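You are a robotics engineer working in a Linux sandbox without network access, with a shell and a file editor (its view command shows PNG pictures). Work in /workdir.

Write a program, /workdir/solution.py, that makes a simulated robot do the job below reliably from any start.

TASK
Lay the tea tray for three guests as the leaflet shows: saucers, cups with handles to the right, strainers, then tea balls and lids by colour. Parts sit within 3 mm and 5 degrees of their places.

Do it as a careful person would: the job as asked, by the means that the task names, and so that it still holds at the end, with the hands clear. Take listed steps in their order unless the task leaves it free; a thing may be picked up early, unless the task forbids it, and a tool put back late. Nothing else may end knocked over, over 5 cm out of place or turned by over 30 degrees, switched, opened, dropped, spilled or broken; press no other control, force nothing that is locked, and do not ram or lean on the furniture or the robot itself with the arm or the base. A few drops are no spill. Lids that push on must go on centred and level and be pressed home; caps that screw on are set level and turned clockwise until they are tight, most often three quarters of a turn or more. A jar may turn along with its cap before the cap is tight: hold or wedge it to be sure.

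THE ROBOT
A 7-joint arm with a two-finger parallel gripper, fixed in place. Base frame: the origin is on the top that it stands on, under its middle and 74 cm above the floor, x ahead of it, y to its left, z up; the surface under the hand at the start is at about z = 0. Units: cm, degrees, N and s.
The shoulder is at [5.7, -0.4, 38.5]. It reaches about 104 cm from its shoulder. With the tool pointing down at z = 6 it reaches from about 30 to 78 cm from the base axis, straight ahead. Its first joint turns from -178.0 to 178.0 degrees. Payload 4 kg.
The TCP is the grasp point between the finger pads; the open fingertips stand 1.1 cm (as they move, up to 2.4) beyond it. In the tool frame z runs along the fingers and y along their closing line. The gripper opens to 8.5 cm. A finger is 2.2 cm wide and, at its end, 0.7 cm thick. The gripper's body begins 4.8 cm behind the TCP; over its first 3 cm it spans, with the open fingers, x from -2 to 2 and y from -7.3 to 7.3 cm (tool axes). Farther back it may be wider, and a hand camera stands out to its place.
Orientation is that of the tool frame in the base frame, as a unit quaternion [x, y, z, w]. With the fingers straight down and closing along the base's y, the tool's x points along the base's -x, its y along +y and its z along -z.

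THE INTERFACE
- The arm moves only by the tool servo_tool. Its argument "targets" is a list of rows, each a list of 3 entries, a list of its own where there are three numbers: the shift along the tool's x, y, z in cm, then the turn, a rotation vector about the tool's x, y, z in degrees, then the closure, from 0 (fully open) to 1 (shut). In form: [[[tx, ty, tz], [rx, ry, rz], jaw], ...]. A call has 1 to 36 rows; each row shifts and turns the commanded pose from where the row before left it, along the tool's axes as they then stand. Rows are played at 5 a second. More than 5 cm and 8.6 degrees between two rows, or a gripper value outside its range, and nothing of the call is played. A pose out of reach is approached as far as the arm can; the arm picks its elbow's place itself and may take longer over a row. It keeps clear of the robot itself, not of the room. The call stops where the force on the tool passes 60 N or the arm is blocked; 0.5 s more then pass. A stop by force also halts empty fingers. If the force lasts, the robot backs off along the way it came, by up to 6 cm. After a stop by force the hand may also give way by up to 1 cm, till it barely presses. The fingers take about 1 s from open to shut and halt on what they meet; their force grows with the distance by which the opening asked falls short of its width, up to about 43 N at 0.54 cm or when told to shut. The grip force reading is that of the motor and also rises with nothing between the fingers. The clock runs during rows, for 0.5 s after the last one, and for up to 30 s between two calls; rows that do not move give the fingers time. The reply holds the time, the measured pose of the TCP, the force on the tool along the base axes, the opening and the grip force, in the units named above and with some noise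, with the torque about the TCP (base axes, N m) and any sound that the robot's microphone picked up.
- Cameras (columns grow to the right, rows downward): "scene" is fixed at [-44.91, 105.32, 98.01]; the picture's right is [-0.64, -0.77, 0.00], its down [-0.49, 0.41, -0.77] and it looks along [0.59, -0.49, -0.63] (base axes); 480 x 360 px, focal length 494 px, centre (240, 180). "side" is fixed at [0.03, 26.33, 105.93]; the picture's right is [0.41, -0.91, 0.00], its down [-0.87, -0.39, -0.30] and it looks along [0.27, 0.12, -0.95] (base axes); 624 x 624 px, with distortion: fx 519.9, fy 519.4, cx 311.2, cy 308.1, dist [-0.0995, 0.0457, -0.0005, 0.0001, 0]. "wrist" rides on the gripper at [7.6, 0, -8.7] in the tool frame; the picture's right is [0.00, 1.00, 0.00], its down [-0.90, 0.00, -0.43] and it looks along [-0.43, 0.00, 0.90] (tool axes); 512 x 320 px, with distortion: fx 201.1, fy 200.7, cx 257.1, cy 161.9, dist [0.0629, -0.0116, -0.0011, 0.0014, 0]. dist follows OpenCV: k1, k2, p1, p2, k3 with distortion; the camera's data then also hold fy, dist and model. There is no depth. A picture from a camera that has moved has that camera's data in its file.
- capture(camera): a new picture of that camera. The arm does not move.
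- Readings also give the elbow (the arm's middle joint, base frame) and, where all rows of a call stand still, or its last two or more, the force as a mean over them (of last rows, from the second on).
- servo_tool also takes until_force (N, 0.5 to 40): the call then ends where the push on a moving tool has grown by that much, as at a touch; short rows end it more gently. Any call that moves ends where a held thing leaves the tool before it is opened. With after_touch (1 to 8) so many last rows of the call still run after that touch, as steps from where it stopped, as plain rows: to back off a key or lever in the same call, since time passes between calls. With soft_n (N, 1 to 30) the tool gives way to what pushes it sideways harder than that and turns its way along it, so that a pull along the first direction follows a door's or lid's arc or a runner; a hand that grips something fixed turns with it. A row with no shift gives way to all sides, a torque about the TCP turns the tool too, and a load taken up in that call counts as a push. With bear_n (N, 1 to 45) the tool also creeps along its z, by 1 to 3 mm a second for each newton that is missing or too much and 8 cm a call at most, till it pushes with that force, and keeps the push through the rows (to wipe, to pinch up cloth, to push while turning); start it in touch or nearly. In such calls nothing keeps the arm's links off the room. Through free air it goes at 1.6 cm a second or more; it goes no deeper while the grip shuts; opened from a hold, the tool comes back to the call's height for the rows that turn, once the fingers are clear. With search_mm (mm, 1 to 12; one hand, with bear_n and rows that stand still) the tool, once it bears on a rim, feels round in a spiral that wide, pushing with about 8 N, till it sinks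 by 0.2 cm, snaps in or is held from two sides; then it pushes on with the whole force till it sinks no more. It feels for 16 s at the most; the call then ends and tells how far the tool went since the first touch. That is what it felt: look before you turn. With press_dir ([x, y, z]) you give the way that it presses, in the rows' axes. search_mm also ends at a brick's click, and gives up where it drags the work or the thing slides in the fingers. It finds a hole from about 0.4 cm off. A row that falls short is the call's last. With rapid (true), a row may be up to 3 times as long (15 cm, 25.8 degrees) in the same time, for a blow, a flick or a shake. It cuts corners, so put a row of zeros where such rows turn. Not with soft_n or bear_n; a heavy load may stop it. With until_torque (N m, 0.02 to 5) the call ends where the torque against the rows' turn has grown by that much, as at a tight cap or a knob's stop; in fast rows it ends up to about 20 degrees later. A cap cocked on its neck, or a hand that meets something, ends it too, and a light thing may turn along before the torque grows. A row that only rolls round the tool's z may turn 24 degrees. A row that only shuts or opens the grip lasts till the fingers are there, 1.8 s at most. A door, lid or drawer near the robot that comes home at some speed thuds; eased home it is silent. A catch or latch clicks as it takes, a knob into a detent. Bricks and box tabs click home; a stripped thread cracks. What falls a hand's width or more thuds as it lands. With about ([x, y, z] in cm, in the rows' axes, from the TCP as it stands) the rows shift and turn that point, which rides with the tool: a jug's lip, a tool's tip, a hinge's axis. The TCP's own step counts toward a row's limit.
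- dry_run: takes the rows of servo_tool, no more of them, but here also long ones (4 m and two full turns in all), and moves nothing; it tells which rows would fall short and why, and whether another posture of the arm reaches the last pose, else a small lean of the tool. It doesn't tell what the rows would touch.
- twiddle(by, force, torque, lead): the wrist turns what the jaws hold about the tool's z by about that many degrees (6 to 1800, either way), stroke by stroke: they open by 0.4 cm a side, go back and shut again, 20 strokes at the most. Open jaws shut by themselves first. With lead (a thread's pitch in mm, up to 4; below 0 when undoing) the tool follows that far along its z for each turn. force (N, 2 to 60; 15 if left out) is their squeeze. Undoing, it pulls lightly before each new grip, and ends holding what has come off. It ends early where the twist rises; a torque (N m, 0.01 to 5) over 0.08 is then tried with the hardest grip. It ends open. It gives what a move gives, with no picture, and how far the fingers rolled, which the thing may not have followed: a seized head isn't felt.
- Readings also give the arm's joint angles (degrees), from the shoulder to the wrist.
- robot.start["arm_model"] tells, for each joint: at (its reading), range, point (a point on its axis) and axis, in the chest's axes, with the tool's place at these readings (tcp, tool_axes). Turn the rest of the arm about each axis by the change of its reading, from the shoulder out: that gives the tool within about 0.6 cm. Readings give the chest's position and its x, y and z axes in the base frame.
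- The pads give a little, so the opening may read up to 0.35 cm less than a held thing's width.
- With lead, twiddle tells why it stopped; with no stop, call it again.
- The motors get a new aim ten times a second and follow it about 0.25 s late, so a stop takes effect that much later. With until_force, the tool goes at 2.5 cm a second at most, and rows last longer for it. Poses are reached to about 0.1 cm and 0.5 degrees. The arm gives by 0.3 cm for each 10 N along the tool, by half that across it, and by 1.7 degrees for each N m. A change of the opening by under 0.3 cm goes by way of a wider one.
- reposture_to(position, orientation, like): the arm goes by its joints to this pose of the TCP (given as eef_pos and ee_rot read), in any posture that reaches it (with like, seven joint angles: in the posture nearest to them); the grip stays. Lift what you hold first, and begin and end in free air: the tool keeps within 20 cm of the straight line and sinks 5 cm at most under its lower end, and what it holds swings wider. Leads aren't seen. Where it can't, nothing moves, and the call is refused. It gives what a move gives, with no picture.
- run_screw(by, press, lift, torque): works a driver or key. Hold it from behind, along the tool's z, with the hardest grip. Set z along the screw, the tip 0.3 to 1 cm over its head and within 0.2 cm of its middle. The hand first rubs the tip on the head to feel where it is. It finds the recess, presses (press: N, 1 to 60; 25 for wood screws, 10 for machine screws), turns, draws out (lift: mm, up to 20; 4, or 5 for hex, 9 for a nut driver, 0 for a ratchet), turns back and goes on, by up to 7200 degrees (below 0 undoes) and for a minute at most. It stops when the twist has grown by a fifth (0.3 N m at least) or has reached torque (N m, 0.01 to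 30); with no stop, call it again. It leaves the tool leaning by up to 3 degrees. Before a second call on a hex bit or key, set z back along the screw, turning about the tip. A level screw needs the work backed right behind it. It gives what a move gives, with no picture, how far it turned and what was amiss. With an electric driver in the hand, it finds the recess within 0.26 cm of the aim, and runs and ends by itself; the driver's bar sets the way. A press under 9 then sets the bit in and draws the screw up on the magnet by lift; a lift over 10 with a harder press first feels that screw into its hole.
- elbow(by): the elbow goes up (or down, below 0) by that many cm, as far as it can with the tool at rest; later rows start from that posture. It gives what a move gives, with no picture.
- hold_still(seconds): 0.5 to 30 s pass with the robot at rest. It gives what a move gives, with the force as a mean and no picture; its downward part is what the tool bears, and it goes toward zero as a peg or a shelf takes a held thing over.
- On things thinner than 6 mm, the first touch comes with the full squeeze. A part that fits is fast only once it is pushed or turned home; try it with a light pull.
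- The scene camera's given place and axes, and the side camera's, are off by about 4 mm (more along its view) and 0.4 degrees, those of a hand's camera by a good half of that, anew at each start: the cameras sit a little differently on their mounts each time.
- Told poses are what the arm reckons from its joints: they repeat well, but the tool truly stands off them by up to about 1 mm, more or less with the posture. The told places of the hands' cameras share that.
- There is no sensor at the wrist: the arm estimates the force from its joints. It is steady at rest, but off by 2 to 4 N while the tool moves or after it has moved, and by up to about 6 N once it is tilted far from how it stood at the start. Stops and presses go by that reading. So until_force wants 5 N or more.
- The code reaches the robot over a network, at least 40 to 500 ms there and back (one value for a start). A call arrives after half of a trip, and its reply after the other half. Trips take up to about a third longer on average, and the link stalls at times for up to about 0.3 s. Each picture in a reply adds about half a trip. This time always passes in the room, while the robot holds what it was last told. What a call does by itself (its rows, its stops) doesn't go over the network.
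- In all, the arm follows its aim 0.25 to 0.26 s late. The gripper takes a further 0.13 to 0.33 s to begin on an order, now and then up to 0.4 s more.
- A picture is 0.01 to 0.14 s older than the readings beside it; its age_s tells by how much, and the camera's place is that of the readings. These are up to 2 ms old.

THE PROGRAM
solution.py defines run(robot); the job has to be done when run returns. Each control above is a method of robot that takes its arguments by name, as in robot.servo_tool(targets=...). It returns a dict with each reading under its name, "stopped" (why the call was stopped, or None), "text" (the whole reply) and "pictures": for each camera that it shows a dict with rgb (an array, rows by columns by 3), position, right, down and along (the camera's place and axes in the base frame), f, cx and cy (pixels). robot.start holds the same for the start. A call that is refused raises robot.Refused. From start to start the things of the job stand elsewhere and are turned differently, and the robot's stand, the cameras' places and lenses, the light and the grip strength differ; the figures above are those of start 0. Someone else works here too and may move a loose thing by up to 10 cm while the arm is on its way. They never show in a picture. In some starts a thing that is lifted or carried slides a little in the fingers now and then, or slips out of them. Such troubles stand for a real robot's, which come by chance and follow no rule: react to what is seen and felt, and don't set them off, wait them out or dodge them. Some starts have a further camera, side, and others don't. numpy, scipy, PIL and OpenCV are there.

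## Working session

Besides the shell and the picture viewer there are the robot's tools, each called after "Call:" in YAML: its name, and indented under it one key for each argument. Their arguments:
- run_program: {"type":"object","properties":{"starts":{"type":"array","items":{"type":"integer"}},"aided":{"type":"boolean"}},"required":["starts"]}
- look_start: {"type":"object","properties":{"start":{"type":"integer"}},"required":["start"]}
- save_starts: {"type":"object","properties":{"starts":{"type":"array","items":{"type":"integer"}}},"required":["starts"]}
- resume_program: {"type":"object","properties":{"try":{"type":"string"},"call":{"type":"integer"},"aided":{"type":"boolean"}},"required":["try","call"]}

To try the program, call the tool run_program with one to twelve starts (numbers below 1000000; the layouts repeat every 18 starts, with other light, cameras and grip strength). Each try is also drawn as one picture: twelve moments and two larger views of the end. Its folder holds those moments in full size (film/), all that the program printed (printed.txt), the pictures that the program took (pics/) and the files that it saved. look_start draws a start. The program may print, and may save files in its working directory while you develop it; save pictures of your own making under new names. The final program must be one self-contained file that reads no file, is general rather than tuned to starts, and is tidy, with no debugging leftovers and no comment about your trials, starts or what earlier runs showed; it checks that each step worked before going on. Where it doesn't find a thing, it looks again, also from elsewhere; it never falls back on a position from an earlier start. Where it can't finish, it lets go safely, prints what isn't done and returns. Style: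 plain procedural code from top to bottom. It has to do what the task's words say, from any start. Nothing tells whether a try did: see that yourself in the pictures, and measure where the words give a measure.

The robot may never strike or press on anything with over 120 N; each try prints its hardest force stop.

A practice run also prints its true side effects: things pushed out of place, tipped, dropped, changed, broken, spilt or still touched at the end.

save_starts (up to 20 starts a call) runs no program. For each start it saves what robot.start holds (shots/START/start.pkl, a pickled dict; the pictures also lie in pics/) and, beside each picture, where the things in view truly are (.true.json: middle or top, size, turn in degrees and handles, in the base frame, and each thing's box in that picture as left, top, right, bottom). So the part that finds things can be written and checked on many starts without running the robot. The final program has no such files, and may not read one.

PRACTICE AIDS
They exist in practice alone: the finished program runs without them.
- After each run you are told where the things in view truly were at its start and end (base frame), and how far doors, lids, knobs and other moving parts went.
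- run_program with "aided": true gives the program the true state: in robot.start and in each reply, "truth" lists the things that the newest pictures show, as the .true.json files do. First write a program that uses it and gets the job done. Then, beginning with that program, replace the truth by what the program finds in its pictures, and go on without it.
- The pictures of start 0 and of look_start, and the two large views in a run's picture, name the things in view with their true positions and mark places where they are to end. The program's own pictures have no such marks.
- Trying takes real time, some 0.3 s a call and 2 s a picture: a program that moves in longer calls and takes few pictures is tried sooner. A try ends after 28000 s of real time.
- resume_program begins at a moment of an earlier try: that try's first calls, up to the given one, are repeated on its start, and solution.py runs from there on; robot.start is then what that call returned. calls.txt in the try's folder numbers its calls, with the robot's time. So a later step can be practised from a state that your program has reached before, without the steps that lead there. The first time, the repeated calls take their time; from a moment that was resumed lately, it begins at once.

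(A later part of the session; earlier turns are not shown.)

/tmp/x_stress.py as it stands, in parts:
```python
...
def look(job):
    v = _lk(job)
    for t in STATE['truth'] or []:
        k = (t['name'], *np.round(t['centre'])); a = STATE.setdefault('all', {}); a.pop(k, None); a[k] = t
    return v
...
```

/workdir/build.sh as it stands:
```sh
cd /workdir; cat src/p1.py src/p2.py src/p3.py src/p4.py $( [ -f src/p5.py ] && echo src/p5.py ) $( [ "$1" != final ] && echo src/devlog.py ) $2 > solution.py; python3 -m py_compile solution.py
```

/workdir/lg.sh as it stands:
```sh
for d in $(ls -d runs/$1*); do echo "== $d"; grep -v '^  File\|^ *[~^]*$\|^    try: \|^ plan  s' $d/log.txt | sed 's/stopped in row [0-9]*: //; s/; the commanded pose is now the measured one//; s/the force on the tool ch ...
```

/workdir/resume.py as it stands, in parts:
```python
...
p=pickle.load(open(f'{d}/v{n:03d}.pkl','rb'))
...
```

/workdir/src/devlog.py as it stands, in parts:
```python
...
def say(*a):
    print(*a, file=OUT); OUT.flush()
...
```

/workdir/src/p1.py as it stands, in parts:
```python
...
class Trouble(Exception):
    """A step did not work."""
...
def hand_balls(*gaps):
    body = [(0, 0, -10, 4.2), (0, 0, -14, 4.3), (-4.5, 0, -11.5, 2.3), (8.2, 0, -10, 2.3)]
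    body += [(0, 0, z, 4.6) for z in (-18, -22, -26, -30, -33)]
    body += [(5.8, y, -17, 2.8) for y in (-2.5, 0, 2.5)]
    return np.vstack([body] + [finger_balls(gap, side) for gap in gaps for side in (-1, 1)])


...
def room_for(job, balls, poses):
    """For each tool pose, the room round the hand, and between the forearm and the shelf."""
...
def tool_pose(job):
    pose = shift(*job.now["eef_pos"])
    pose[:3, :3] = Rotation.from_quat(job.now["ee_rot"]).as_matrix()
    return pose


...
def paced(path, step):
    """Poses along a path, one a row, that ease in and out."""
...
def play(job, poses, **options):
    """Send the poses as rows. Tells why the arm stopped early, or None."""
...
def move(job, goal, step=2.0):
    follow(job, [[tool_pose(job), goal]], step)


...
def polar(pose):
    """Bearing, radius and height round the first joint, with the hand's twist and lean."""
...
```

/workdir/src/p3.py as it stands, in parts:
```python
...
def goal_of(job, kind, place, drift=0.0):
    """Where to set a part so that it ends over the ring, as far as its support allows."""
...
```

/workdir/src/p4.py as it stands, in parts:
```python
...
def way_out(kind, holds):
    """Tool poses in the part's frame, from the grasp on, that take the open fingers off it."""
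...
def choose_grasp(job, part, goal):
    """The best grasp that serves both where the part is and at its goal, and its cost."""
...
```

```bash
cd /workdir && sh lg.sh 045_start115 | sed -n 1,110p | cut -c1-220; ls runs/045_start115 | head -20; grep -n "" runs/045_start115/calls.txt | sed -n 1,5p
```

```text
== runs/045_start115
 follow v7 s0.92/2.40 [37.64 40.03] -89.93 [ 0.01 -0.06]
survey [ 0.37 -0.05 -0.58] [-0.06 -0.09 0.08] [37.64 40.03 0.9 ] []
HOVER saucer [40.3 63.6 0.9] polar [61. 70. 3. 7. 0. -0.] t 42.9 [ 92 59 35 52 -10 62 -56]
 refit saucer v8 s0.99/1.00 d [-0.02 0.01 0.06] err [-0.01 0.07 0.06] tilt 0.0/0
 held v9 0.98 0.98 0.99 d [ 0. -0.01 0.02] [ 0. -0. -0.] err [-0.05 0.01 0.07] tilt 0.1/0 gap 8.47 18.4
 held v10 0.98 0.98 0.99 d [-0. 0. 0.] [-0. -0. 0.] err [-0.02 0.04 0.09] tilt 0.2/0 gap 8.47 18.3
 tray v10 s0.72/2.08 [37.64 40.03 0.9 ] -89.93
 held v11 0.98 0.98 0.99 d [ 0. -0. 0.] [-0. -0. -0.] err [0.04 0.01 0.12] tilt 0.1/0 gap 8.47 18.4
 touch 0.09 [-1.3, -1.5, 0.8] [ 59. 58. 4. -56. -0. -0.]
 centre [ 0. -0.01 -0.02] 1 
 seated saucer v12 s0.99/1.00 d [0.01 0. 0.06] err [0.04 0.02 0.06] tilt 0.0/0
 INPLACE saucer [0.01 0.02] tilt 0.0 
HOVER saucer [29.3 75. 0.9] polar [ 73. 76. 3. -1. -0. -10.] t 91.7 [ 73 57 23 78 -25 50 -38]
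 refit saucer v13 s0.99/1.00 d [-0.02 -0.01 0.06] err [-0.03 0.03 0.06] tilt 0.0/0
 held v14 0.99 0.99 0.99 d [-0.01 -0.01 0.01] [ 0. -0. 0.] err [-0.01 0.05 0.12] tilt 0.0/0 gap 8.44 17.5
 held v15 0.99 0.99 0.99 d [-0.01 0. 0.01] [-0. -0. -0.] err [0.05 0.06 0.1 ] tilt 0.6/1 gap 8.44 18.3
 tray v15 s0.78/1.78 [37.64 40.03 0.9 ] -89.93
 held v16 0.99 0.99 0.99 d [-0. -0. -0.] [-0. -0. 0.] err [0.04 0.08 0.1 ] tilt 0.6/1 gap 8.44 17.9
 touch 0.04 [-2.1, 0.9, 1.1] [ 54. 50. 4. -54. -8. -6.]
 centre [ 0. 0. -0.01] 1 
 seated saucer v17 s0.99/1.00 d [0.08 0.01 0.06] err [0.01 0.03 0.06] tilt 0.0/0
 INPLACE saucer [-0.01 0.07] tilt 0.0 
HOVER saucer [41.8 75. 0.9] polar [ 65. 81. 3. -1. -0. -20.] t 129.3 [ 79 48 27 106 -26 26 -38]
 refit saucer v18 s0.99/1.00 d [0.02 0.01 0.07] err [-0.02 0.02 0.07] tilt 0.0/0
 held v19 0.98 0.99 0.99 d [ 0. -0.02 0.05] [-0. 0. 0.] err [-0.07 0.05 0.06] tilt 0.8/1 gap 8.44 18.5
 held v20 0.99 0.99 0.99 d [0.01 0. 0. ] [-0. 0. -0.] err [-0.01 0.05 0.08] tilt 0.0/0 gap 8.44 18.1
 tray v20 s0.93/1.00 [37.64 40.03 0.9 ] -89.93
 held v21 0.98 0.98 0.98 d [ 0.01 -0. -0. ] [-0. 0. -0.] err [0. 0.09 0.09] tilt 0.4/0 gap 8.44 18.2
 touch 0.04 [-2.0, -0.8, 1.4] [ 45. 42. 3. -50. -15. -13.]
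 centre [-0. -0. -0.03] 2 
 seated saucer v22 s0.99/1.00 d [0.03 0.06 0.06] err [-0.06 0.09 0.06] tilt 0.0/0
 INPLACE saucer [-0.06 -0.02] tilt 0.0 
 follow v24 s0.97/1.74 [37.73 40. ] -89.84 [ 0.09 -0.03]
 review lost [] v24 
 found [] v24
HOVER yellow cup [31.2 6.5 0.9] polar [ 14. 26. 7. -65. 0. -0.] t 179.1 [ 76 39 43 97 -31 57 -82]
 refit yellow cup v25 s0.94/1.00 d [0. 0.01 0.02] err [-0.05 0.08 0.02] tilt 0.0/0 yaw -0.1
 held v26 0.90 0.90 0.89 d [ 0. 0. -0.02] [-0. 0. 0.1] err [-0.01 0.07 -0.03] tilt 0.3/0 yaw -0.2 gap 5.97 30.8
 held v27 0.88 0.88 0.88 d [0. 0. 0.] [ 0. -0. -0.2] err [-0.1 0.08 0.03] tilt 0.3/0 yaw 0.4 gap 5.97 31.2
 refit saucer v27 s0.99/1.00 d [ 0.05 -0.03 0.07] err [-0.01 0.09 0.07] tilt 0.0/0
 INPLACE saucer [-0.01 -0.03] tilt 0.0 
 held v28 0.84 0.85 0.86 d [ 0. -0. -0.] [-0. 0. 0.] err [-0.03 0.15 -0.01] tilt 0.4/0 yaw -0.0 gap 5.97 31.3
 touch -0.03 [-0.8, -1.0, 1.2] [ 58. 60. 8. -107. -0. -0.]
 centre [-0.06 -0.01 0.02] 9 
 seated yellow cup v29 s0.91/1.00 d [ 0.01 0.03 -0.02] err [-0.05 0.08 0.02] tilt 0.0/0 yaw 0.2
 INPLACE yellow cup [-0.03 -0.05] tilt 0.0 yaw 0.0
HOVER red cup [42.3 17.6 0.9] polar [ 26. 40. 7. -76. -0. 0.] t 225.1 [ 76 58 39 72 -36 62 -85]
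 refit red cup v30 s0.90/1.00 d [-0.07 0.01 0. ] err [-0.03 0.11 0. ] tilt 0.0/0 yaw -0.2
 held v31 0.87 0.87 0.88 d [-0. -0.01 -0.02] [-0. 0. 0.4] err [-0.03 0.11 0.06] tilt 0.8/1 yaw -0.8 gap 5.97 31.1
 held v32 0.85 0.86 0.86 d [-0. -0. 0.] [ 0. -0. -0.] err [-0.01 0.11 -0. ] tilt 0.3/0 yaw -1.0 gap 5.97 31.4
 refit saucer v32 s0.99/1.00 d [ 0.02 -0.04 0.05] err [ 0.03 -0. 0.05] tilt 0.0/0
 INPLACE saucer [-0.01 -0. ] tilt 0.0 
 held v33 0.84 0.83 0.83 d [-0. -0. -0.01] [ 0. -0. -0.] err [-0.05 0.11 0.07] tilt 0.3/0 yaw -1.0 gap 5.97 31.4
 touch -0.01 [-2.6, -2.1, 1.2] [ 52. 51. 9. -101. -1. -0.]
 centre [ 0.03 -0. -0.08] 0 touch; the commanded pose now lies on the row's line, as far along as the tool got
 seated red cup v34 s0.90/1.00 d [-0. -0. -0.] err [-0.03 0.03 0.02] tilt 0.0/0 yaw 0.1
 INPLACE red cup [0.02 0.02] tilt 0.0 yaw 0.9
HOVER green cup [44.4 -2.5 0.5] polar [ -6. 39. 7. 116. 3. -4.] t 262.3 [ 74 49 38 94 -36 50 -71]
 refit green cup v35 s0.90/1.00 d [0.05 0.04 0.09] err [-0.01 -0.05 0.12] tilt 14.8/15 yaw 0.2
!! take: the fingers met something on the way to the green cup touch; the commanded pose now lies on the row's line, as far along as the tool got [-17 45 -10 123 18 9 102]
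 follow v37 s0.98/0.29 [37.73 40. ] -89.84 [0. 0.]
 found [] v37
 review lost [] v37 
 found [] v37
 follow v39 s0.96/1.72 [37.74 39.99] -89.87 [ 0.01 -0.01]
 review lost [] v39 
 found [] v39
HOVER green cup [44.5 -2.5 0.6] polar [ -6. 39. 7. 116. 4. -4.] t 302.5 [ 65 35 23 96 -17 52 -95]
 refit green cup v40 s0.91/1.00 d [-0.05 0.09 0.06] err [-0.05 0.02 0.17] tilt 15.2/15 yaw 0.2
!! take: the fingers met something on the way to the green cup touch; the commanded pose now lies on the row's line, as far along as the tool got [-21 46 -16 123 38 11 83]
 follow v42 s0.97/0.31 [37.74 39.99] -89.87 [0. 0.]
 found [] v42
 review lost [] v42 
 found [] v42
 follow v44 s0.97/1.71 [37.74 40. ] -89.89 [0. 0.01]
 review lost [] v44 
 found [] v44
HOVER green cup [44.4 -2.4 0.7] polar [ -6. 39. 7. 116. 4. -4.] t 343.3 [ 56 33 9 96 -6 50 -104]
 refit green cup v45 s0.91/1.00 d [0.02 0.02 0.02] err [-0.06 0.03 0.2 ] tilt 15.2/15 yaw -0.1
!! take: the fingers met something on the way to the green cup touch; the commanded pose now lies on the row's line, as far along as the tool got [-25 47 -21 123 55 14 66]
 follow v47 s0.98/0.30 [37.74 40. ] -89.89 [0. 0.]
 found [] v47
 review lost [] v47 
 found [] v47
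 follow v49 s0.96/1.72 [37.74 40.02] -89.87 [-0. 0.01]
 review lost [] v49 
 found [] v49
HOVER green cup [44.4 -2.3 0.7] polar [ -6. 39. 7. 115. 4. -4.] t 383.4 [ 48 34 -2 96 1 51 -111]
 refit green cup v50 s0.89/1.00 d [-0.01 0.01 -0.01] err [-0.07 0.04 0.19] tilt 15.2/15 yaw -0.0
!! take: the fingers met something on the way to the green cup touch; the commanded pose now lies on the row's line, as far along as the tool got [-32 50 -31 122 67 20 56]
 follow v52 s0.97/0.29 [37.74 40.02] -89.87 [0. 0.]
 found [] v52
 review lost [] v52 
 found [] v52
 follow v54 s0.96/1.72 [37.74 40.01] -89.86 [-0. -0.01]
 review lost [] v54 
 found [] v54
HOVER green cup [44.4 -2.3 0.7] polar [ -6. 39. 7. 115. 4. -4.] t 423.1 [ 43 34 -10 96 8 51 -116]
 refit green cup v55 s0.91/1.00 d [-0.01 -0.02 -0.01] err [-0.07 0.01 0.17] tilt 15.3/15 yaw -0.1
!! take: the fingers met something on the way to the green cup touch; the commanded pose now lies on the row's line, as far along as the tool got [-37 53 -40 122 74 27 50]
 follow v57 s0.97/0.30 [37.74 40.01] -89.86 [0. 0.]
 found [] v57
 review lost [] v57 
 found [] v57
 follow v59 s0.93/1.71 [37.74 40.01] -89.81 [0.01 0. ]
 review lost [] v59 
 found [] v59
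HOVER strainer [32.4 17.5 0.9] polar [34. 32. 7. 6. 0. 0.] t 463.4 [ 40 34 -15 96 11 51 -119]
 refit strainer v60 s0.95/1.00 d [-0.05 0.05 0.06] err [0. 0.06 0.01] tilt 0.0/0
calls.txt
end.pkl
film
film.png
log.txt
pics
printed.txt
solution.py
v000.pkl
v001.pkl
v002.pkl
v003.pkl
v004.pkl
v005.pkl
v006.pkl
v007.pkl
v008.pkl
v009.pkl
v010.pkl
v011.pkl
1:1 7.5 s servo_tool
2:2 7.8 s capture
3:3 13.2 s servo_tool
4:4 13.6 s capture
5:5 19.3 s servo_tool
```

```bash
cd /workdir && cat resume.py; grep -n "capture" runs/045_start115/calls.txt | sed -n 35,38p; awk 'NR>=118 && NR<=150' runs/045_start115/calls.txt | cut -c1-200; cat runs/045_start115/printed.txt | head -20
```

```text
# usage: resume.py RUN_startS N [extra.py]: builds solution.py with the state of picture N, prints the call number
import sys,pickle,base64,os,numpy as np
d,n='runs/'+sys.argv[1],int(sys.argv[2])
p=pickle.load(open(f'{d}/v{n:03d}.pkl','rb'))
if os.environ.get('CAL'):
    q=pickle.load(open(os.environ['CAL'],'rb')); p.update({k:q[k] for k in ('mount','told_mount','camera_offset','grey','tray','room','leaflet')})
L=lambda a: None if a is None else np.asarray(a).tolist()
st={k:L(p[k]) for k in ('mount','told_mount','camera_offset','grey','tray','room','grip','leaflet') if k in p}
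st['parts']=[(k,c,L(q),h,pl) for (k,c,q,h),pl in zip(p['parts'],p['places'])]
calls=[l.split()[0] for l in open(d+'/calls.txt') if 'capture' in l]
src='''
ST=%r
HOME=%r
def restore(job):
    job.now=job.robot.hold_still(seconds=0.5)
    for k,v in ST.items():
        if k!='parts': setattr(job,k,None if v is None else np.array(v))
    job.jaw=closure(job.now['finger_gap'])
    for part,(k,c,q,h,pl) in zip(job.parts,ST['parts']):
        part.pose,part.place=None if q is None else np.array(q),pl
        if h: job.held,job.jaw=part,closure(SQUEEZE.get(k,0))
    STATE['job']=job; STATE['truth']=None; job.home=HOME
    job.sight=look(job)
def survey(job):
    restore(job)
    if 'experiment' in globals(): experiment(job)
_run2=run
def run(robot):
    if 'wrist' not in (robot.start.get('pictures') or {}): robot.start['pictures']=robot.capture(camera='wrist')['pictures']
    robot.start.update(eef_pos=[0,0,0],ee_rot=[0,0,0,1]);_run2(robot)
'''%(st,{k:v for k,v in pickle.load(open('shots/0/start.pkl','rb')).items() if k in('arm_model','eef_pos','ee_rot','joint angles')})
open('/tmp/res.py','w').write(src+(open(sys.argv[3]).read() if len(sys.argv)>3 else ''))
os.system('sh build.sh dev /tmp/res.py');print('call',calls[n])
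117:117 262.7 s capture
119:119 269.8 s capture
125:125 281.7 s capture
127:127 289.5 s capture
118 269.5 s servo_tool
119 269.8 s capture
120 273.6 s servo_tool
121 275.1 s servo_tool
122 277.3 s servo_tool
123 278.4 s servo_tool
124 281.3 s servo_tool
125 281.7 s capture
126 289.2 s servo_tool
127 289.5 s capture
128 296.2 s servo_tool
129 296.6 s capture
130 302.5 s servo_tool
131 302.8 s capture
132 310.3 s servo_tool
133 310.6 s capture
134 314.5 s servo_tool
135 315.9 s servo_tool
136 318.2 s servo_tool
137 319.2 s servo_tool
138 322.1 s servo_tool
139 322.5 s capture
140 330.0 s servo_tool
141 330.4 s capture
142 337.0 s servo_tool
143 337.3 s capture
144 343.3 s servo_tool
145 343.6 s capture
146 351.1 s servo_tool
147 351.4 s capture
148 355.2 s servo_tool
149 356.7 s servo_tool
150 358.9 s servo_tool
Looking again: the fingers met something on the way to the green cup.
Looking again: the fingers met something on the way to the green cup.
Looking again: the fingers met something on the way to the green cup.
Looking again: the fingers met something on the way to the green cup.
Looking again: the fingers met something on the way to the green cup.
Looking again: dropped.
Looking again: dropped.
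Not done: cup for the green guest, strainer for the green guest, ball for the green guest, lid for the green guest.
```

```bash
cd /workdir && grep -l "met something" runs/*/log.txt | while read f; do echo $f; grep "met something" $f | sed 's/stopped in row \([0-9]*\): .*got/row \1/' | cut -c1-170; done
```

```text
runs/045_start115/log.txt
!! take: the fingers met something on the way to the green cup row 13 [-17  45 -10 123  18   9 102]
!! take: the fingers met something on the way to the green cup row 14 [-21  46 -16 123  38  11  83]
!! take: the fingers met something on the way to the green cup row 13 [-25  47 -21 123  55  14  66]
!! take: the fingers met something on the way to the green cup row 14 [-32  50 -31 122  67  20  56]
!! take: the fingers met something on the way to the green cup row 14 [-37  53 -40 122  74  27  50]
runs/045_start117/log.txt
!! take: the fingers met something on the way to the red lid row 8 [ 62  41  -4 124  10  15 -11]
!! take: the fingers met something on the way to the red lid row 7 [ 61  41  -6 124  15  16 -16]
!! take: the fingers met something on the way to the red lid row 8 [ 59  42  -8 124  19  16 -19]
!! take: the fingers met something on the way to the red lid row 8 [ 59  42  -9 124  22  16 -23]
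!! take: the fingers met something on the way to the red lid row 7 [ 57  42 -10 124  24  16 -24]
```

```bash
cd /workdir && cat ov.py | head -30; python3 ov.py 045_start115 2 1.5 35 36 37 55; sh lg.sh 045_start117 | grep -n -B4 "met something" | head -30 | cut -c1-200
```

```text
exec(open('dev.py').read())
d=glob.glob('runs/'+sys.argv[1]+'*')[0];cols=int(sys.argv[2]);k=float(sys.argv[3])
mont([overlay(*rec(d,int(n)),k) for n in sys.argv[4:]],cols,'pics/m.png')
254- seated yellow lid v154 s0.88/1.00 d [-0.04 0.01 0.02] err [0.12 0.04 0.07] tilt 0.0/0
255- INPLACE yellow lid [-0.05 -0.11] tilt 0.0 
256-HOVER red lid [20.9 32.4 0.9] polar [65. 36. 5. -1. -0. -0.] t 1085.0 [55 50 -6 68 5 62 -6]
257- refit red lid v155 s0.71/1.00 d [0.06 0.02 0.02] err [0.07 0.02 0.02] tilt 0.0/0
258:!! take: the fingers met something on the way to the red lid touch; the commanded pose now lies on the row's line, as far along as the tool got [ 62 41 -4 124 10 15 -11]
--
266- review lost [] v161 st0.44/2.0 li0.51/1.4
267- found [] v161
268-HOVER red lid [21. 32.4 0.9] polar [65. 36. 5. -1. -0. -0.] t 1132.3 [ 65 35 24 96 -17 53 -94]
269- refit red lid v162 s0.71/1.00 d [0.03 0.02 0.02] err [0.1 0.04 0.03] tilt 0.0/0
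270:!! take: the fingers met something on the way to the red lid touch; the commanded pose now lies on the row's line, as far along as the tool got [ 61 41 -6 124 15 16 -16]
--
276- review lost [] v166 st0.40/2.0 li0.53/1.4
277- found [] v166
278-HOVER red lid [21. 32.4 0.9] polar [65. 36. 5. -1. -0. -0.] t 1161.6 [ 63 35 20 95 -14 53 -97]
279- refit red lid v167 s0.70/1.00 d [-0.02 -0.02 0.01] err [0.08 0.02 0.05] tilt 0.0/0
280:!! take: the fingers met something on the way to the red lid touch; the commanded pose now lies on the row's line, as far along as the tool got [ 59 42 -8 124 19 16 -19]
--
286- review lost [] v171 st0.43/2.0 li0.51/1.4
287- found [] v171
288-HOVER red lid [21. 32.4 0.9] polar [65. 36. 5. -1. -0. -0.] t 1190.8 [ 60 34 17 95 -12 52 -98]
289- refit red lid v172 s0.70/1.00 d [-0.02 0.03 0.01] err [0.06 0.05 0.06] tilt 0.0/0
290:!! take: the fingers met something on the way to the red lid touch; the commanded pose now lies on the row's line, as far along as the tool got [ 59 42 -9 124 22 16 -23]
--
296- review lost [] v176 st0.43/2.0 li0.51/1.4
297- found [] v176
298-HOVER red lid [21. 32.5 1. ] polar [65. 36. 5. -1. -0. -0.] t 1219.1 [ 59 34 15 96 -11 52 -100]
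299- refit red lid v177 s0.70/1.00 d [0.01 0. 0.01] err [0.07 0.06 0.07] tilt 0.0/0
300:!! take: the fingers met something on the way to the red lid touch; the commanded pose now lies on the row's line, as far along as the tool got [ 57 42 -10 124 24 16 -24]
```

View /workdir/pics/m.png

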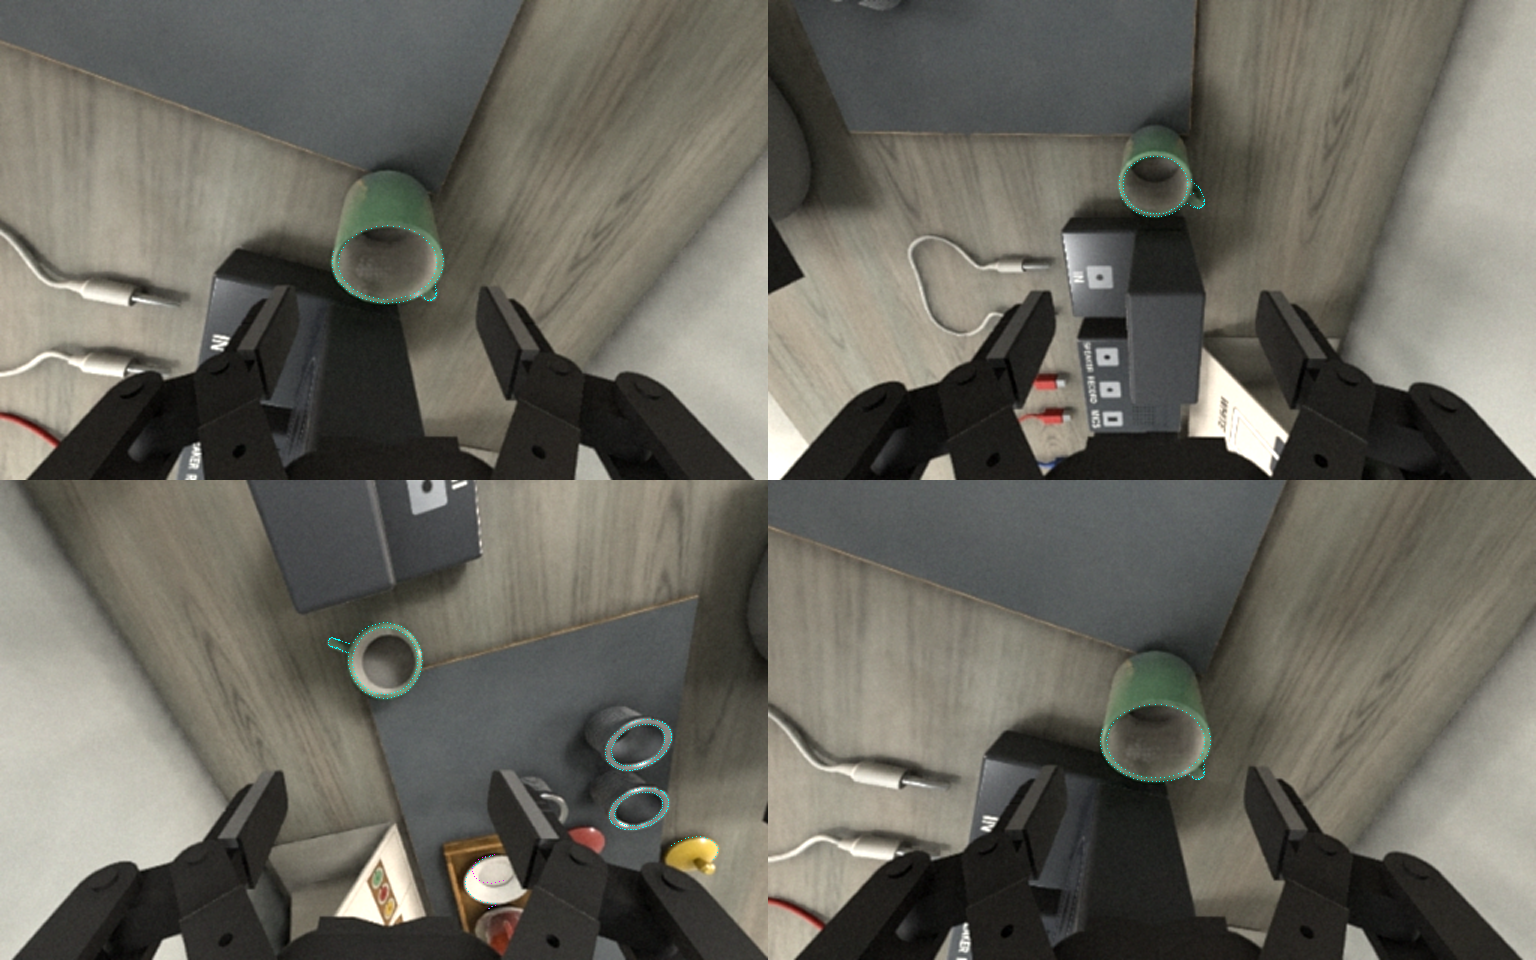

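```bash
cd /workdir && grep -H -A3 "HOVER green cup \[44" runs/*/log.txt | grep -v 045_ | cut -c1-210 | head -40
cat > /tmp/x_e.py <<'EOF'
def experiment(job):
    part = [p for p in job.parts if p.kind == 'cup' and p.colour == 'green'][0]
    hold, cost = choose_grasp(job, part, goal_of(job, 'cup', 2))
    say('hold', polar(part.pose @ hold), cost, 'room', room_for(job, hand_balls(7.8), part.pose @ hold))
    way = part.pose @ way_out(part.kind, hold)[::-1]
    move(job, way[0])
    st = play(job, paced([tool_pose(job), *way[:3]], 0.5) + paced(way[2:], 0.2) + [way[3]], until_force=8)
    say(st, tool_pose(job)[:3, 3], way[3][:3, 3], job.now['force'], job.now['moment'], job.now['joint angles'])
    job.now = job.robot.hold_still(seconds=1); say(job.now['force'], job.now['moment'], job.now['text'])
    look(job)
    for cam in ('scene', 'side'):
        try: job.robot.capture(camera=cam)
        except Exception as e: say(e)
    raise Trouble('end')
def finish(job): pass
EOF
python3 resume.py 045_start115 35 /tmp/x_e.py
```

```text
runs/022_start7/log.txt:HOVER green cup [44.4 -2.6  0.5] polar [ -6.  39.   6. 121.  -6. -11.] t 215.4
runs/022_start7/log.txt-  refit green cup v33 s0.89/1.00 d [0.07 0.06 0.13] err [ 0.   -0.11  0.11] tilt 14.5/15 yaw -0.2
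runs/022_start7/log.txt-  held v34 s0.86/1.00 0.86 d [-0.02  0.05 -0.  ] [-0.1 -0.  -0.2] err [ 0.08 -0.16  0.13] tilt 14.4/15 yaw 0.0 gap 5.95 40.0
runs/022_start7/log.txt-  held v35 s0.78/1.00 0.79 d [-0.01 -0.01  0.02] [-0. -0. -0.] err [ 0.01 -0.05  0.07] tilt 0.3/1 yaw 0.7 gap 5.95 39.6
--
runs/032_start43/log.txt:HOVER green cup [44.3 -2.7  0.3] polar [ -6.  38.   6. 120.  -7. -11.] t 216.7
runs/032_start43/log.txt-  refit green cup v33 s0.84/1.00 d [0.05 0.11 0.26] err [-0.05 -0.    0.08] tilt 14.2/15 yaw 1.2
runs/032_start43/log.txt-  held v34 0.81 0.82 0.83 d [-0.    0.01 -0.01] [-0.1 -0.  -0.3] err [ 0.06 -0.03  0.03] tilt 14.1/15 yaw 1.6 gap 5.92 25.4
runs/032_start43/log.txt-  held v35 0.75 0.75 0.74 d [ 0. -0.  0.] [-0. -0. -0.] err [-0.09 -0.04  0.11] tilt 0.2/0 yaw 1.0 gap 5.92 25.5
--
--
--
--
--
--
call 119
```

Call:
resume_program:
  try: "045_start115"
  call: 119
  aided: true

```text
start 115: the program ran to its end; ended at 281 s after 8 calls; force stops 0; side effects: conf speaker is still touched; picture: runs/046_start115/film.png
truly, at the start (base frame, cm): bamboo tea tray middle [37.8, 40.0, 2.4], turned -90.0 degrees; saucer middle [41.8, 75.0, 1.9], turned -90.0 degrees; yellow tea cup middle [31.3, 5.2, 4.5], turned -90.0 degrees; tea strainer middle [32.3, 17.5, 3.2], turned -90.0 degrees; yellow tea ball middle [11.6, 57.1, 1.3], turned -137.0 degrees; yellow cup lid middle [12.1, 33.4, 1.7], turned 33.0 degrees; saucer middle [29.3, 75.0, 1.9], turned -90.0 degrees; red tea cup middle [42.3, 16.2, 4.5], turned -90.0 degrees; tea strainer middle [22.3, 19.0, 3.2], turned -90.0 degrees; red tea ball middle [18.6, 63.7, 2.2], turned -134.0 degrees; red cup lid middle [26.4, 27.3, 2.6], turned 14.0 degrees; saucer middle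 [40.3, 63.5, 1.9], turned -90.0 degrees; green tea cup middle [45.5, -4.0, 3.8], turned -32.0 degrees; tea strainer middle [22.9, 10.7, 3.2], turned -21.0 degrees; green tea ball middle [28.3, 63.5, 2.4], turned -90.0 degrees; green cup lid middle [14.5, 44.7, 2.3], turned -83.0 degrees
truly, at the end (base frame, cm): bamboo tea tray middle [37.9, 40.0, 2.4], turned -90.0 degrees; saucer middle [37.7, 29.6, 2.5], turned -158.0 degrees; yellow tea cup middle [37.7, 49.1, 5.9], turned -90.0 degrees; tea strainer middle [32.3, 17.5, 3.2], turned -90.0 degrees; yellow tea ball middle [11.6, 57.1, 1.3], turned -137.0 degrees; yellow cup lid middle [12.1, 33.4, 1.7], turned 33.0 degrees; saucer middle [37.7, 40.0, 2.5], turned -162.0 degrees; red tea cup middle [37.8, 38.7, 5.9], turned -89.0 degrees; tea strainer middle [22.3, 19.0, 3.2], turned -90.0 degrees; red tea ball middle [18.6, 63.7, 2.2], turned -134.0 degrees; red cup lid middle [26.4, 27.3, 2.6], turned 14.0 degrees; saucer middle [37.7, 50.4, 2.5], turned -154.0 degrees; green tea cup middle [45.5, -4.0, 3.8], turned -33.0 degrees; tea strainer middle [22.9, 10.7, 3.2], turned -21.0 degrees; green tea ball middle [28.3, 63.5, 2.4], turned -90.0 degrees; green cup lid middle [14.5, 44.7, 2.3], turned -83.0 degrees
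Stopped: end.
```

```bash
cd /workdir && cat runs/046_start115/log.txt | cut -c1-600; ls runs/046_start115/pics runs/046_start115/film
```

```text
hold [ -5.88  38.6    6.54 115.79   3.45  -3.87] 1.6571360447268473 room [0.8]
stopped in row 13: the force on the tool changed by as much as was asked; the commanded pose now lies on the row's line, as far along as the tool got [44.31 -4.    7.17] [44.4  -3.96  6.54] [-3.2, 1.1, 2.4] [-0.28, -0.39, -0.01] [-15.5, 44.9, -9.1, 122.6, 18.1, 9.5, 101.3]
[-2.8, 1.0, 2.1] [-0.24, -0.31, -0.07] time: 279.3
eef_pos: [44.32, -4.0, 7.17]
ee_rot: [0.574, 0.818, 0.043, 0.017]
force: [-2.8, 1.0, 2.1]
mean force: [-2.77, 0.94, 2.07]
moment: [-0.24, -0.31, -0.07]
finger_gap: 7.71
grip_force: 0.0
joint angles: [-15.6, 44.9, -9.2, 122.5, 18.1, 9.5, 101.4]
elbow: [34.41, -8.52, 68.38]
chest position: [-0.0, 0.0, 38.48]
chest axes: [[1.0, 0.0, 0.0], [0.0, 1.0, 0.0], [0.0, 0.0, 1.0]]
END laid 5 t 279.3 cpu 0
runs/046_start115/film:
00_0s.png
01_19s.png
02_43s.png
03_71s.png
04_90s.png
05_108s.png
06_123s.png
07_151s.png
08_179s.png
09_212s.png
10_250s.png
11_281s.png

runs/046_start115/pics:
150_wrist.json
150_wrist.png
152_wrist.json
152_wrist.png
156_wrist.json
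156_wrist.png
157_scene.json
157_scene.png
158_side.json
158_side.png
```

View /workdir/runs/046_start115/film.png

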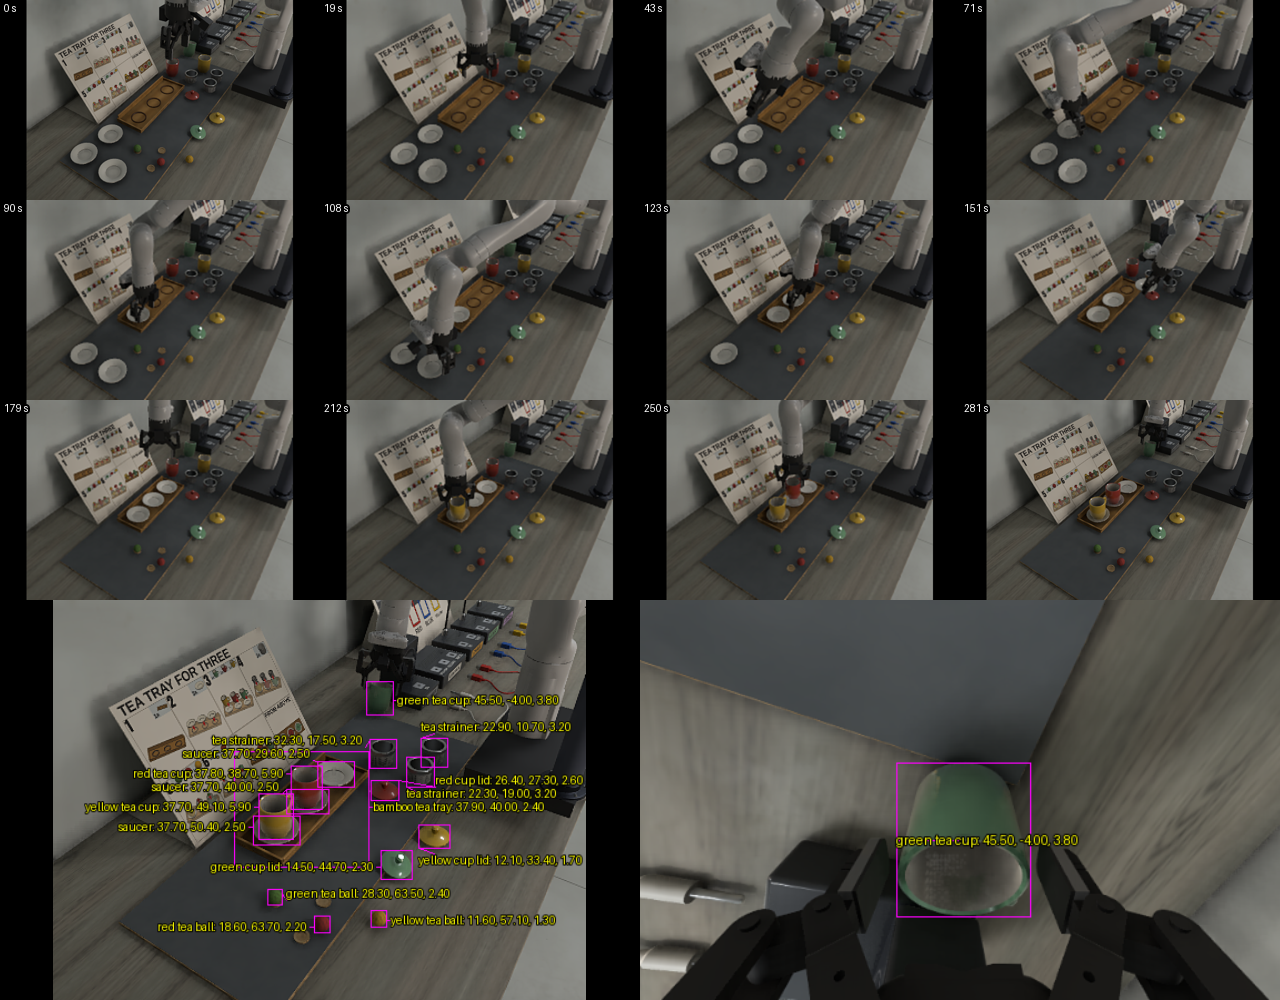

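```bash
cd /workdir && cat dev.py; cat src/p2.py | sed -n 1,200p
```

```text
import pickle,glob,sys,time,json
exec(''.join(open(f'src/{n}.py').read() for n in ('p1','p2','p3','p4','p5') if glob.glob(f'src/{n}.py')))
from mont import mont
from tr import truth
np.set_printoptions(precision=2,suppress=True,linewidth=170)
def seat(job,p,mount=np.eye(4)):
    job.told_mount=inverse(p['tool'])@camera_pose(p);job.told_mount[:3,3]=LENS
    job.camera_offset=np.array(p['position'])-apply(p['tool'],LENS);job.mount=job.told_mount@mount
def load_views(d,s):
    ps=pickle.load(open(d+'/views.pkl','rb'));g=grey_of(ps);vs=[]
    t=[t for t in truth(s%18) if 'tray' in t['name']][0]
    room=shift(*t['centre'][:2])@turn(z=t['yaw'])
    job=SimpleNamespace(held=None,parts=[],room=room,leaflet=shift(y=12)@turn(x=-29),tray=room@shift(z=0.9),grey=g);seat(job,ps[0])
    for p in ps:
        vs.append(wrist_view(job,p,8.5))
    return job,vs
def crop(view,pts3,size=300,pad=1.25,centre=None,gain=1.4,extra=None):
    uv=project(view,pts3);lo,hi=uv.min(0),uv.max(0);c=(lo+hi)/2;k=size/((hi-lo).max()*pad+6)
    im=cv2.warpAffine(view.rgb,np.array([[k,0,size/2-k*c[0]],[0,k,size/2-k*c[1]]]),(size,size),flags=cv2.INTER_CUBIC)
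    im=np.clip(im*gain,0,255).astype(np.uint8)
    ok=sample(view.free,uv)>0.99
    for p,o in zip(uv,ok): cv2.circle(im,tuple(((p-c)*k+size/2).round().astype(int).tolist()),1,(0,255,255) if o else (255,0,255),-1)
    return im
def show(view,kind,pose,size=300):
    return crop(view,apply(pose,outline(view,kind,pose)[0]),size)
def true_parts(things):
    out=[]
    for t in things:
        n=t['name'];k=n.split()[-1]
        if k not in RADIUS: continue
        c=n.split()[0] if n.split()[0] in COLOURS else None
        pose=shift(*t['centre'])@turn(z=t['yaw'] if k=='cup' else 0)@shift(-1.25 if k=='cup' else 0,0,-HEIGHT[k]/2)
        out.append(SimpleNamespace(kind=k,colour=c,pose=pose,place=None,tilt=t['tilt'] if k!='ball' else 0,t=t))
    return out
def calib(job,vs):
    r=fit_tray(job,job.tray,vs,[2,2,.03,3,.3,.3,.4,.4,.4,.4],(6,4,3,2,2));job.tray=r.pose;job.mount=r.mount
    for v in vs:v.pose=v.tool@job.mount
def new_parts():
    return [SimpleNamespace(kind=k,colour=c if k not in('saucer','strainer') else None,pose=None,place=None,refuted=[],tried=None) for k in ('cup','lid','saucer','strainer','ball') for c in COLOURS]
def compare(job,T,vs,brief=False):
    for p in job.parts:
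        if p.pose is None: print('  ',p.kind,p.colour,'MISSING');continue
        c=apply(p.pose,[1.25*(p.kind=='cup'),0,HEIGHT[p.kind]/2])
        q=min([q for q in T if q.kind==p.kind and q.colour==p.colour],key=lambda q:flat_gap(q.t['centre'],c))
        r=fit(p,p.pose,vs,[STIFF]*6,(2,),blockers_for(job,p,p.pose));e=c-q.t['centre']
        dy=round(wrap(bearing(p.pose[:3,0])-q.t['yaw'])) if p.kind=='cup' else 0
        if not brief or np.abs(e).max()>.3 or q.tilt>0 or tilt_of(p.pose)>1 or abs(dy)>3 or r.score<.7 or r.seen<1.2:
            print('  ',p.kind,p.colour,e,'tilt',round(tilt_of(p.pose)),q.tilt,'yaw',dy,'score',round(r.score,2),'seen',round(r.seen,1))
def rec(d,n):
    p=pickle.load(open(f'{d}/v{n:03d}.pkl','rb'))
    job=SimpleNamespace(mount=p['mount'],grey=p['grey'],tray=p['tray'],room=p['room'],grip=p['grip'],held=None,laid={},leaflet=p.get('leaflet',shift(y=12)@turn(x=-29)),now={'finger_gap':p['gap']})
    job.parts=[SimpleNamespace(kind=k,colour=c,pose=q,tried=None,refuted=[]) for k,c,q,h in p['parts']]
    for x,q in zip(job.parts,p.get('places',[None]*15)): x.place=q
    for x,(k,c,q,h) in zip(job.parts,p['parts']):
        if h: job.held=x;x.pose=p['tool']@job.grip
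    if 'told_mount' in p: job.told_mount,job.camera_offset=p['told_mount'],p['camera_offset']
    else: seat(job,p,p['mount']);job.camera_offset=job.camera_offset*0
    v=wrist_view(job,p,p['gap'])
    if job.held: job.held.pose=v.tool@job.grip
    return job,v
def overlay(job,v,k=2,gain=1.3):
    im=cv2.resize(np.clip(v.picture['rgb']*gain,0,255).astype(np.uint8),None,fx=k,fy=k,interpolation=cv2.INTER_CUBIC)
    def dots(w,col,bl=()):
        ok=in_sight(v,w,bl)
        for q in project(v,w)[ok]: cv2.circle(im,tuple(((q+.5)*k-.5).round().astype(int).tolist()),0 if k<2 else 1,col,-1)
    for p in job.parts:
        if p.pose is not None and apply(inverse(v.pose),middle(p.kind,p.pose))[2]>3: dots(apply(p.pose,outline(v,p.kind,p.pose)[0]),(0,255,255),blockers_for(job,p,p.pose))
    if job.tray is not None:
        for x in RING_X: dots(apply(job.tray,circle(RING_RADIUS,RING_HEIGHT,30)+[x,0,0]),(255,0,255))
    return im


# ---------------------------------------------------------------- pictures

def revolved(*profile):
    return np.vstack([circle(r, h) for r, h in profile])


def ball_points(radius, count):
    return revolved(*[(radius * np.cos(a), radius * np.sin(a))
                      for a in np.linspace(-1.5, 1.5, count)])


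def slab(front, back, height):
    return np.array([(x, y, z) for x in np.linspace(-16.22, 16.22, 17) for y in (front, back)
                     for z in (0, height)])


HANDLE_LINE = [(2.9, 0, 5.98), (4.65, 0, 5.82), (4.93, 0, 5.5), (5.05, 0, 5.1), (4.98, 0, 3.8),
               (4.77, 0, 3.18), (3.7, 0, 2.7), (2.9, 0, 2.5)]
# What the camera sees of a part: convex pieces for its outline, and rims (radius, height,
# +1 if the part lies within that circle, -1 if it lies round it).
PIECES = {"saucer": [revolved((4.4, 1.92), (4.4, 2.0), (2.2, 0.55)), revolved((2.5, 0), (2.5, 0.45))],
          "cup": [revolved((2.1, 0), (3.0, 1.4), (3.0, 7.2))]
          + [np.vstack([ball_points(0.39, 7)[::4] + end for end in ends])
             for ends in zip(HANDLE_LINE, HANDLE_LINE[1:])],
          "strainer": [revolved((2.92, 3.7), (2.87, 4.5)), revolved((2.15, 0), (2.55, 0.4), (2.55, 3.7))],
          "ball": [ball_points(1.28, 21)[::2] + [0, 0, 1.3]],
          "lid": [revolved((2.95, 0.7), (3.01, 1.05), (2.1, 1.6), (0.6, 1.85)),
                  revolved((0.55, 1.85), (0.77, 2.5), (0.77, 3.05), (0.5, 3.4))],
          "tray": [slab(-5.55, 5.94, 1.8), slab(5.44, 5.94, 2.95)]}
RIMS = {"cup": [(2.66, 7.2, -1)], "strainer": [(2.31, 4.5, -1), (2.85, 4.5, 1)]}
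FOOT_RIMS = {"strainer": [(2.25, 0, 1)]}
# Each colour's hue window and full strength, in the plane of log(R / G) and log(G / B).
HUES = {"red": ((-45, -25, 25, 42), 0.6), "bamboo": ((38, 50, 64, 72), 0.6),
        "yellow": ((58, 70, 92, 104), 0.65), "green": ((95, 108, 165, 180), 0.24)}
PAINT = {"red": (1, -0.6, -0.4), "yellow": (0.3, 0.5, -0.8), "green": (-1.2, 1.8, -0.6),
         "bamboo": (0.8, 0.1, -0.9)}
RING_RADIUS, RING_HEIGHT, RING_WIDTH, RING_RISE = 2.8, 0.75, 0.55, 0.4


def chroma(rgb):
    logs = np.log(rgb + 4)
    return logs[..., :2] - logs[..., 1:]


def grey_of(pictures):
    """The colour cast of a camera, from the grey things in its pictures."""
    rgb = np.vstack([cv2.blur(p["rgb"], (3, 3))[::3, ::3].reshape(-1, 3) for p in pictures]).astype(float)
    tints = chroma(rgb)
    return np.median(tints[(np.linalg.norm(tints, axis=1) < 0.35) & (rgb.mean(1) > 45)], axis=0)


def camera_pose(picture):
    pose = shift(*picture["position"])
    pose[:3, :3] = Rotation.from_matrix(
        np.stack([picture["right"], picture["down"], picture["along"]], 1)).as_matrix()
    return pose


def make_view(picture, grey):
    raw = picture["rgb"].astype(np.float32)
    tint = chroma(cv2.GaussianBlur(raw, (0, 0), 0.9)) - grey
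    hue, strength = bearing(tint), np.linalg.norm(tint, axis=-1)
    tones = {name: np.float32(np.interp(hue, window, [0, 1, 1, 0])
                              * np.clip(1.25 * strength / full - 0.25, 0, 1))
             for name, (window, full) in HUES.items()}
    tones[None] = np.log(cv2.GaussianBlur(raw.min(-1), (0, 0), 0.6) + 8)
    return SimpleNamespace(
        picture=picture, pose=camera_pose(picture), rgb=cv2.GaussianBlur(raw, (0, 0), 0.6), tones=tones,
        balance=np.exp([-grey[0], 0, grey[1]]),
        focal=np.array([picture["f"], picture.get("fy", picture["f"])]),
        centre=np.array([picture["cx"], picture["cy"]]),
        dist=np.array(picture.get("dist", np.zeros(5)), float),
        free=np.pad(np.ones(np.array(raw.shape[:2]) - 4, np.float32), 2))


def project(view, points, pose=None):
    local = apply(inverse(view.pose if pose is None else pose), points)
    depth = np.maximum(local[..., 2], 1e-3)
    x, y = local[..., 0] / depth, local[..., 1] / depth
    k1, k2, p1, p2, k3 = view.dist
    r2 = np.minimum(x * x + y * y, 3.0)
    gain = 1 + r2 * (k1 + r2 * (k2 + r2 * k3))
    x, y = np.clip(x, -9, 9), np.clip(y, -9, 9)
    bent = np.stack([x * gain + 2 * p1 * x * y + p2 * (r2 + 2 * x * x),
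                     y * gain + 2 * p2 * x * y + p1 * (r2 + 2 * y * y)], -1)
    return bent * view.focal + view.centre


def point_at(view, pixel, height):
    """Where the sight line through a pixel meets a level plane."""
    matrix = np.array([[view.focal[0], 0, view.centre[0]], [0, view.focal[1], view.centre[1]], [0, 0, 1]])
    line = cv2.undistortPoints(np.array([[pixel]], float), matrix, view.dist).ravel()
    line = view.pose[:3, :3] @ np.r_[line, 1]
    return view.pose[:3, 3] + line * (height - view.pose[2, 3]) / min(line[2], -0.05)


def sample(image, pixels):
    grid = np.asarray(pixels, np.float32)
    grid = grid[None] if grid.ndim == 2 else grid
    values = cv2.remap(image, grid, None, cv2.INTER_LINEAR) if grid.size else np.zeros(0)
    return values.reshape(np.shape(pixels)[:-1] + image.shape[2:])


def uncovered(view, blocks):
    """A mask of the pixels that these blocks on the hand do not cover."""
    covered = np.zeros(view.free.shape, np.uint8)
    for block in blocks:
        hull = cv2.convexHull(project(view, apply(view.tool, block)).round().astype(np.int32))
        cv2.fillConvexPoly(covered, hull, 1)
    return cv2.dilate(covered, np.ones((9, 9), np.uint8)) == 0


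def changed(view, **fields):
    return SimpleNamespace(**{**vars(view), **fields})


def wrist_view(job, picture, gap):
    """A view that knows what covers it.

    Its mask `frame` leaves out the palm and what the hand holds, `free` also the fingers.
    `unloaded` is the same view with the held part left in.
    """
    view = make_view(picture, job.grey)
    view.tool = shift(*-job.camera_offset) @ view.pose @ inverse(job.told_mount)
    view.pose, view.gap = view.tool @ job.mount, gap
    palm = [(x, y, z) for x in (-2, 2) for y in (-3, 3) for z in (-5.5, -7)]
    fingers = []
    for side in (-1, 1):
        balls = finger_balls(gap, side)
        pad, links = balls[balls[:, 3] == 0, :3], balls[balls[:, 3] > 0, :3]
        root = pad[pad[:, 2] < pad[:, 2].min() + 0.1]
        knuckle = [(x, side * y, z) for x in (-2, 2)
                   for y, z in ((gap / 2 + 0.2, fingertip(gap) - 4.3), (1.0, -7.0))]
        fingers += [pad, np.vstack([root, knuckle, links + [0.6, side, 0], links - [0.6, 0, 0]])]
    view.frame = view.free * uncovered(view, [palm])
    view.free = view.frame * uncovered(view, fingers)
    load = uncovered(view, [apply(job.grip, piece) for piece in PIECES[job.held.kind]] if job.held else [])
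    return changed(view, frame=view.frame * load, free=view.free * load, unloaded=view)


def look(job):
    picture = job.robot.capture(camera="wrist")["pictures"]["wrist"]
    return wrist_view(job, picture, job.now["finger_gap"])


# ---------------------------------------------------------------- fitting shapes to edges

def normals_of(pixels, ahead):
    along = unit(ahead - pixels)
    return np.stack([along[:, 1], -along[:, 0]], 1)


def rim_points(view, pose, radius, height, side):
    points = circle(radius, height, 60)
    pixels = project(view, apply(pose, points))
    normals = normals_of(np.roll(pixels, 1, 0), np.roll(pixels, -1, 0))
    return points, normals * side * np.sign((normals * (pixels - pixels.mean(0))).sum())


def outline(view, kind, pose):
    """Points on a part's visible edges, in its frame, with normals in the picture that point off it."""
    hulls = []
    for piece in PIECES[kind]:
        pixels = project(view, apply(pose, piece))
        order = cv2.convexHull(pixels.astype(np.float32), returnPoints=False).ravel()
        order = np.r_[order, order[0]]
        hulls.append((piece[order], pixels[order], normals_of(pixels[order[:-1]], pixels[order[1:]])))
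    eye = apply(inverse(pose), view.pose[:3, 3])
    steepness = unit(eye - [0, 0, HEIGHT[kind]])[2]
    found = []
    for piece, pixels, normals in hulls:
        marks = np.r_[0, np.cumsum(np.linalg.norm(np.diff(pixels, axis=0), axis=1))]
        places = np.linspace(0, marks[-1], int(np.clip(marks[-1] / 2.5, 16, 160)), endpoint=False)
        index = np.minimum(np.searchsorted(marks, places, side="right") - 1, len(normals) - 1)
        points = np.stack([np.interp(places, marks, piece[:, i]) for i in range(3)], 1)
        probes = project(view, apply(pose, points)) + 1.5 * normals[index]
        free = np.ones(len(points), bool)
        if kind in RIMS and min(steepness, pose[2, 2]) > 0.5:  # a glossy wall mirrors what it stands on
            free = (points[:, 2] > HEIGHT[kind] - 0.5) | (np.hypot(points[:, 0], points[:, 1]) > 3.4)
        for other, corners, outward in hulls:
            if other is not piece:
                free &= (probes @ outward.T - (corners[:-1] * outward).sum(1)).max(1) > 0.5
        found.append((points[free], normals[index][free]))
    if steepness > 0.3:
        found += [rim_points(view, pose, *rim) for rim in RIMS.get(kind, [])]
    if unit(eye)[2] < -0.3:
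        found += [rim_points(view, pose, *rim) for rim in FOOT_RIMS.get(kind, [])]
    return np.vstack([p for p, _ in found]), np.vstack([n for _, n in found])


def in_sight(view, points, blockers):
    """Which points are in the picture and hidden by neither the hand nor a solid."""
    pixels, local = project(view, points), apply(inverse(view.tool), points)
    between_pads = (np.abs(local[:, 1]) < view.gap / 2 + 0.2) & (local[:, 2] > -2.5)
    seen = np.where(between_pads, sample(view.frame, pixels), sample(view.free, pixels)) > 0.99
    if blockers:
        steps = np.r_[0.5:4:0.35, 4:14:0.7][:, None, None]
        rays = points + steps * unit(view.pose[:3, 3] - points)
```

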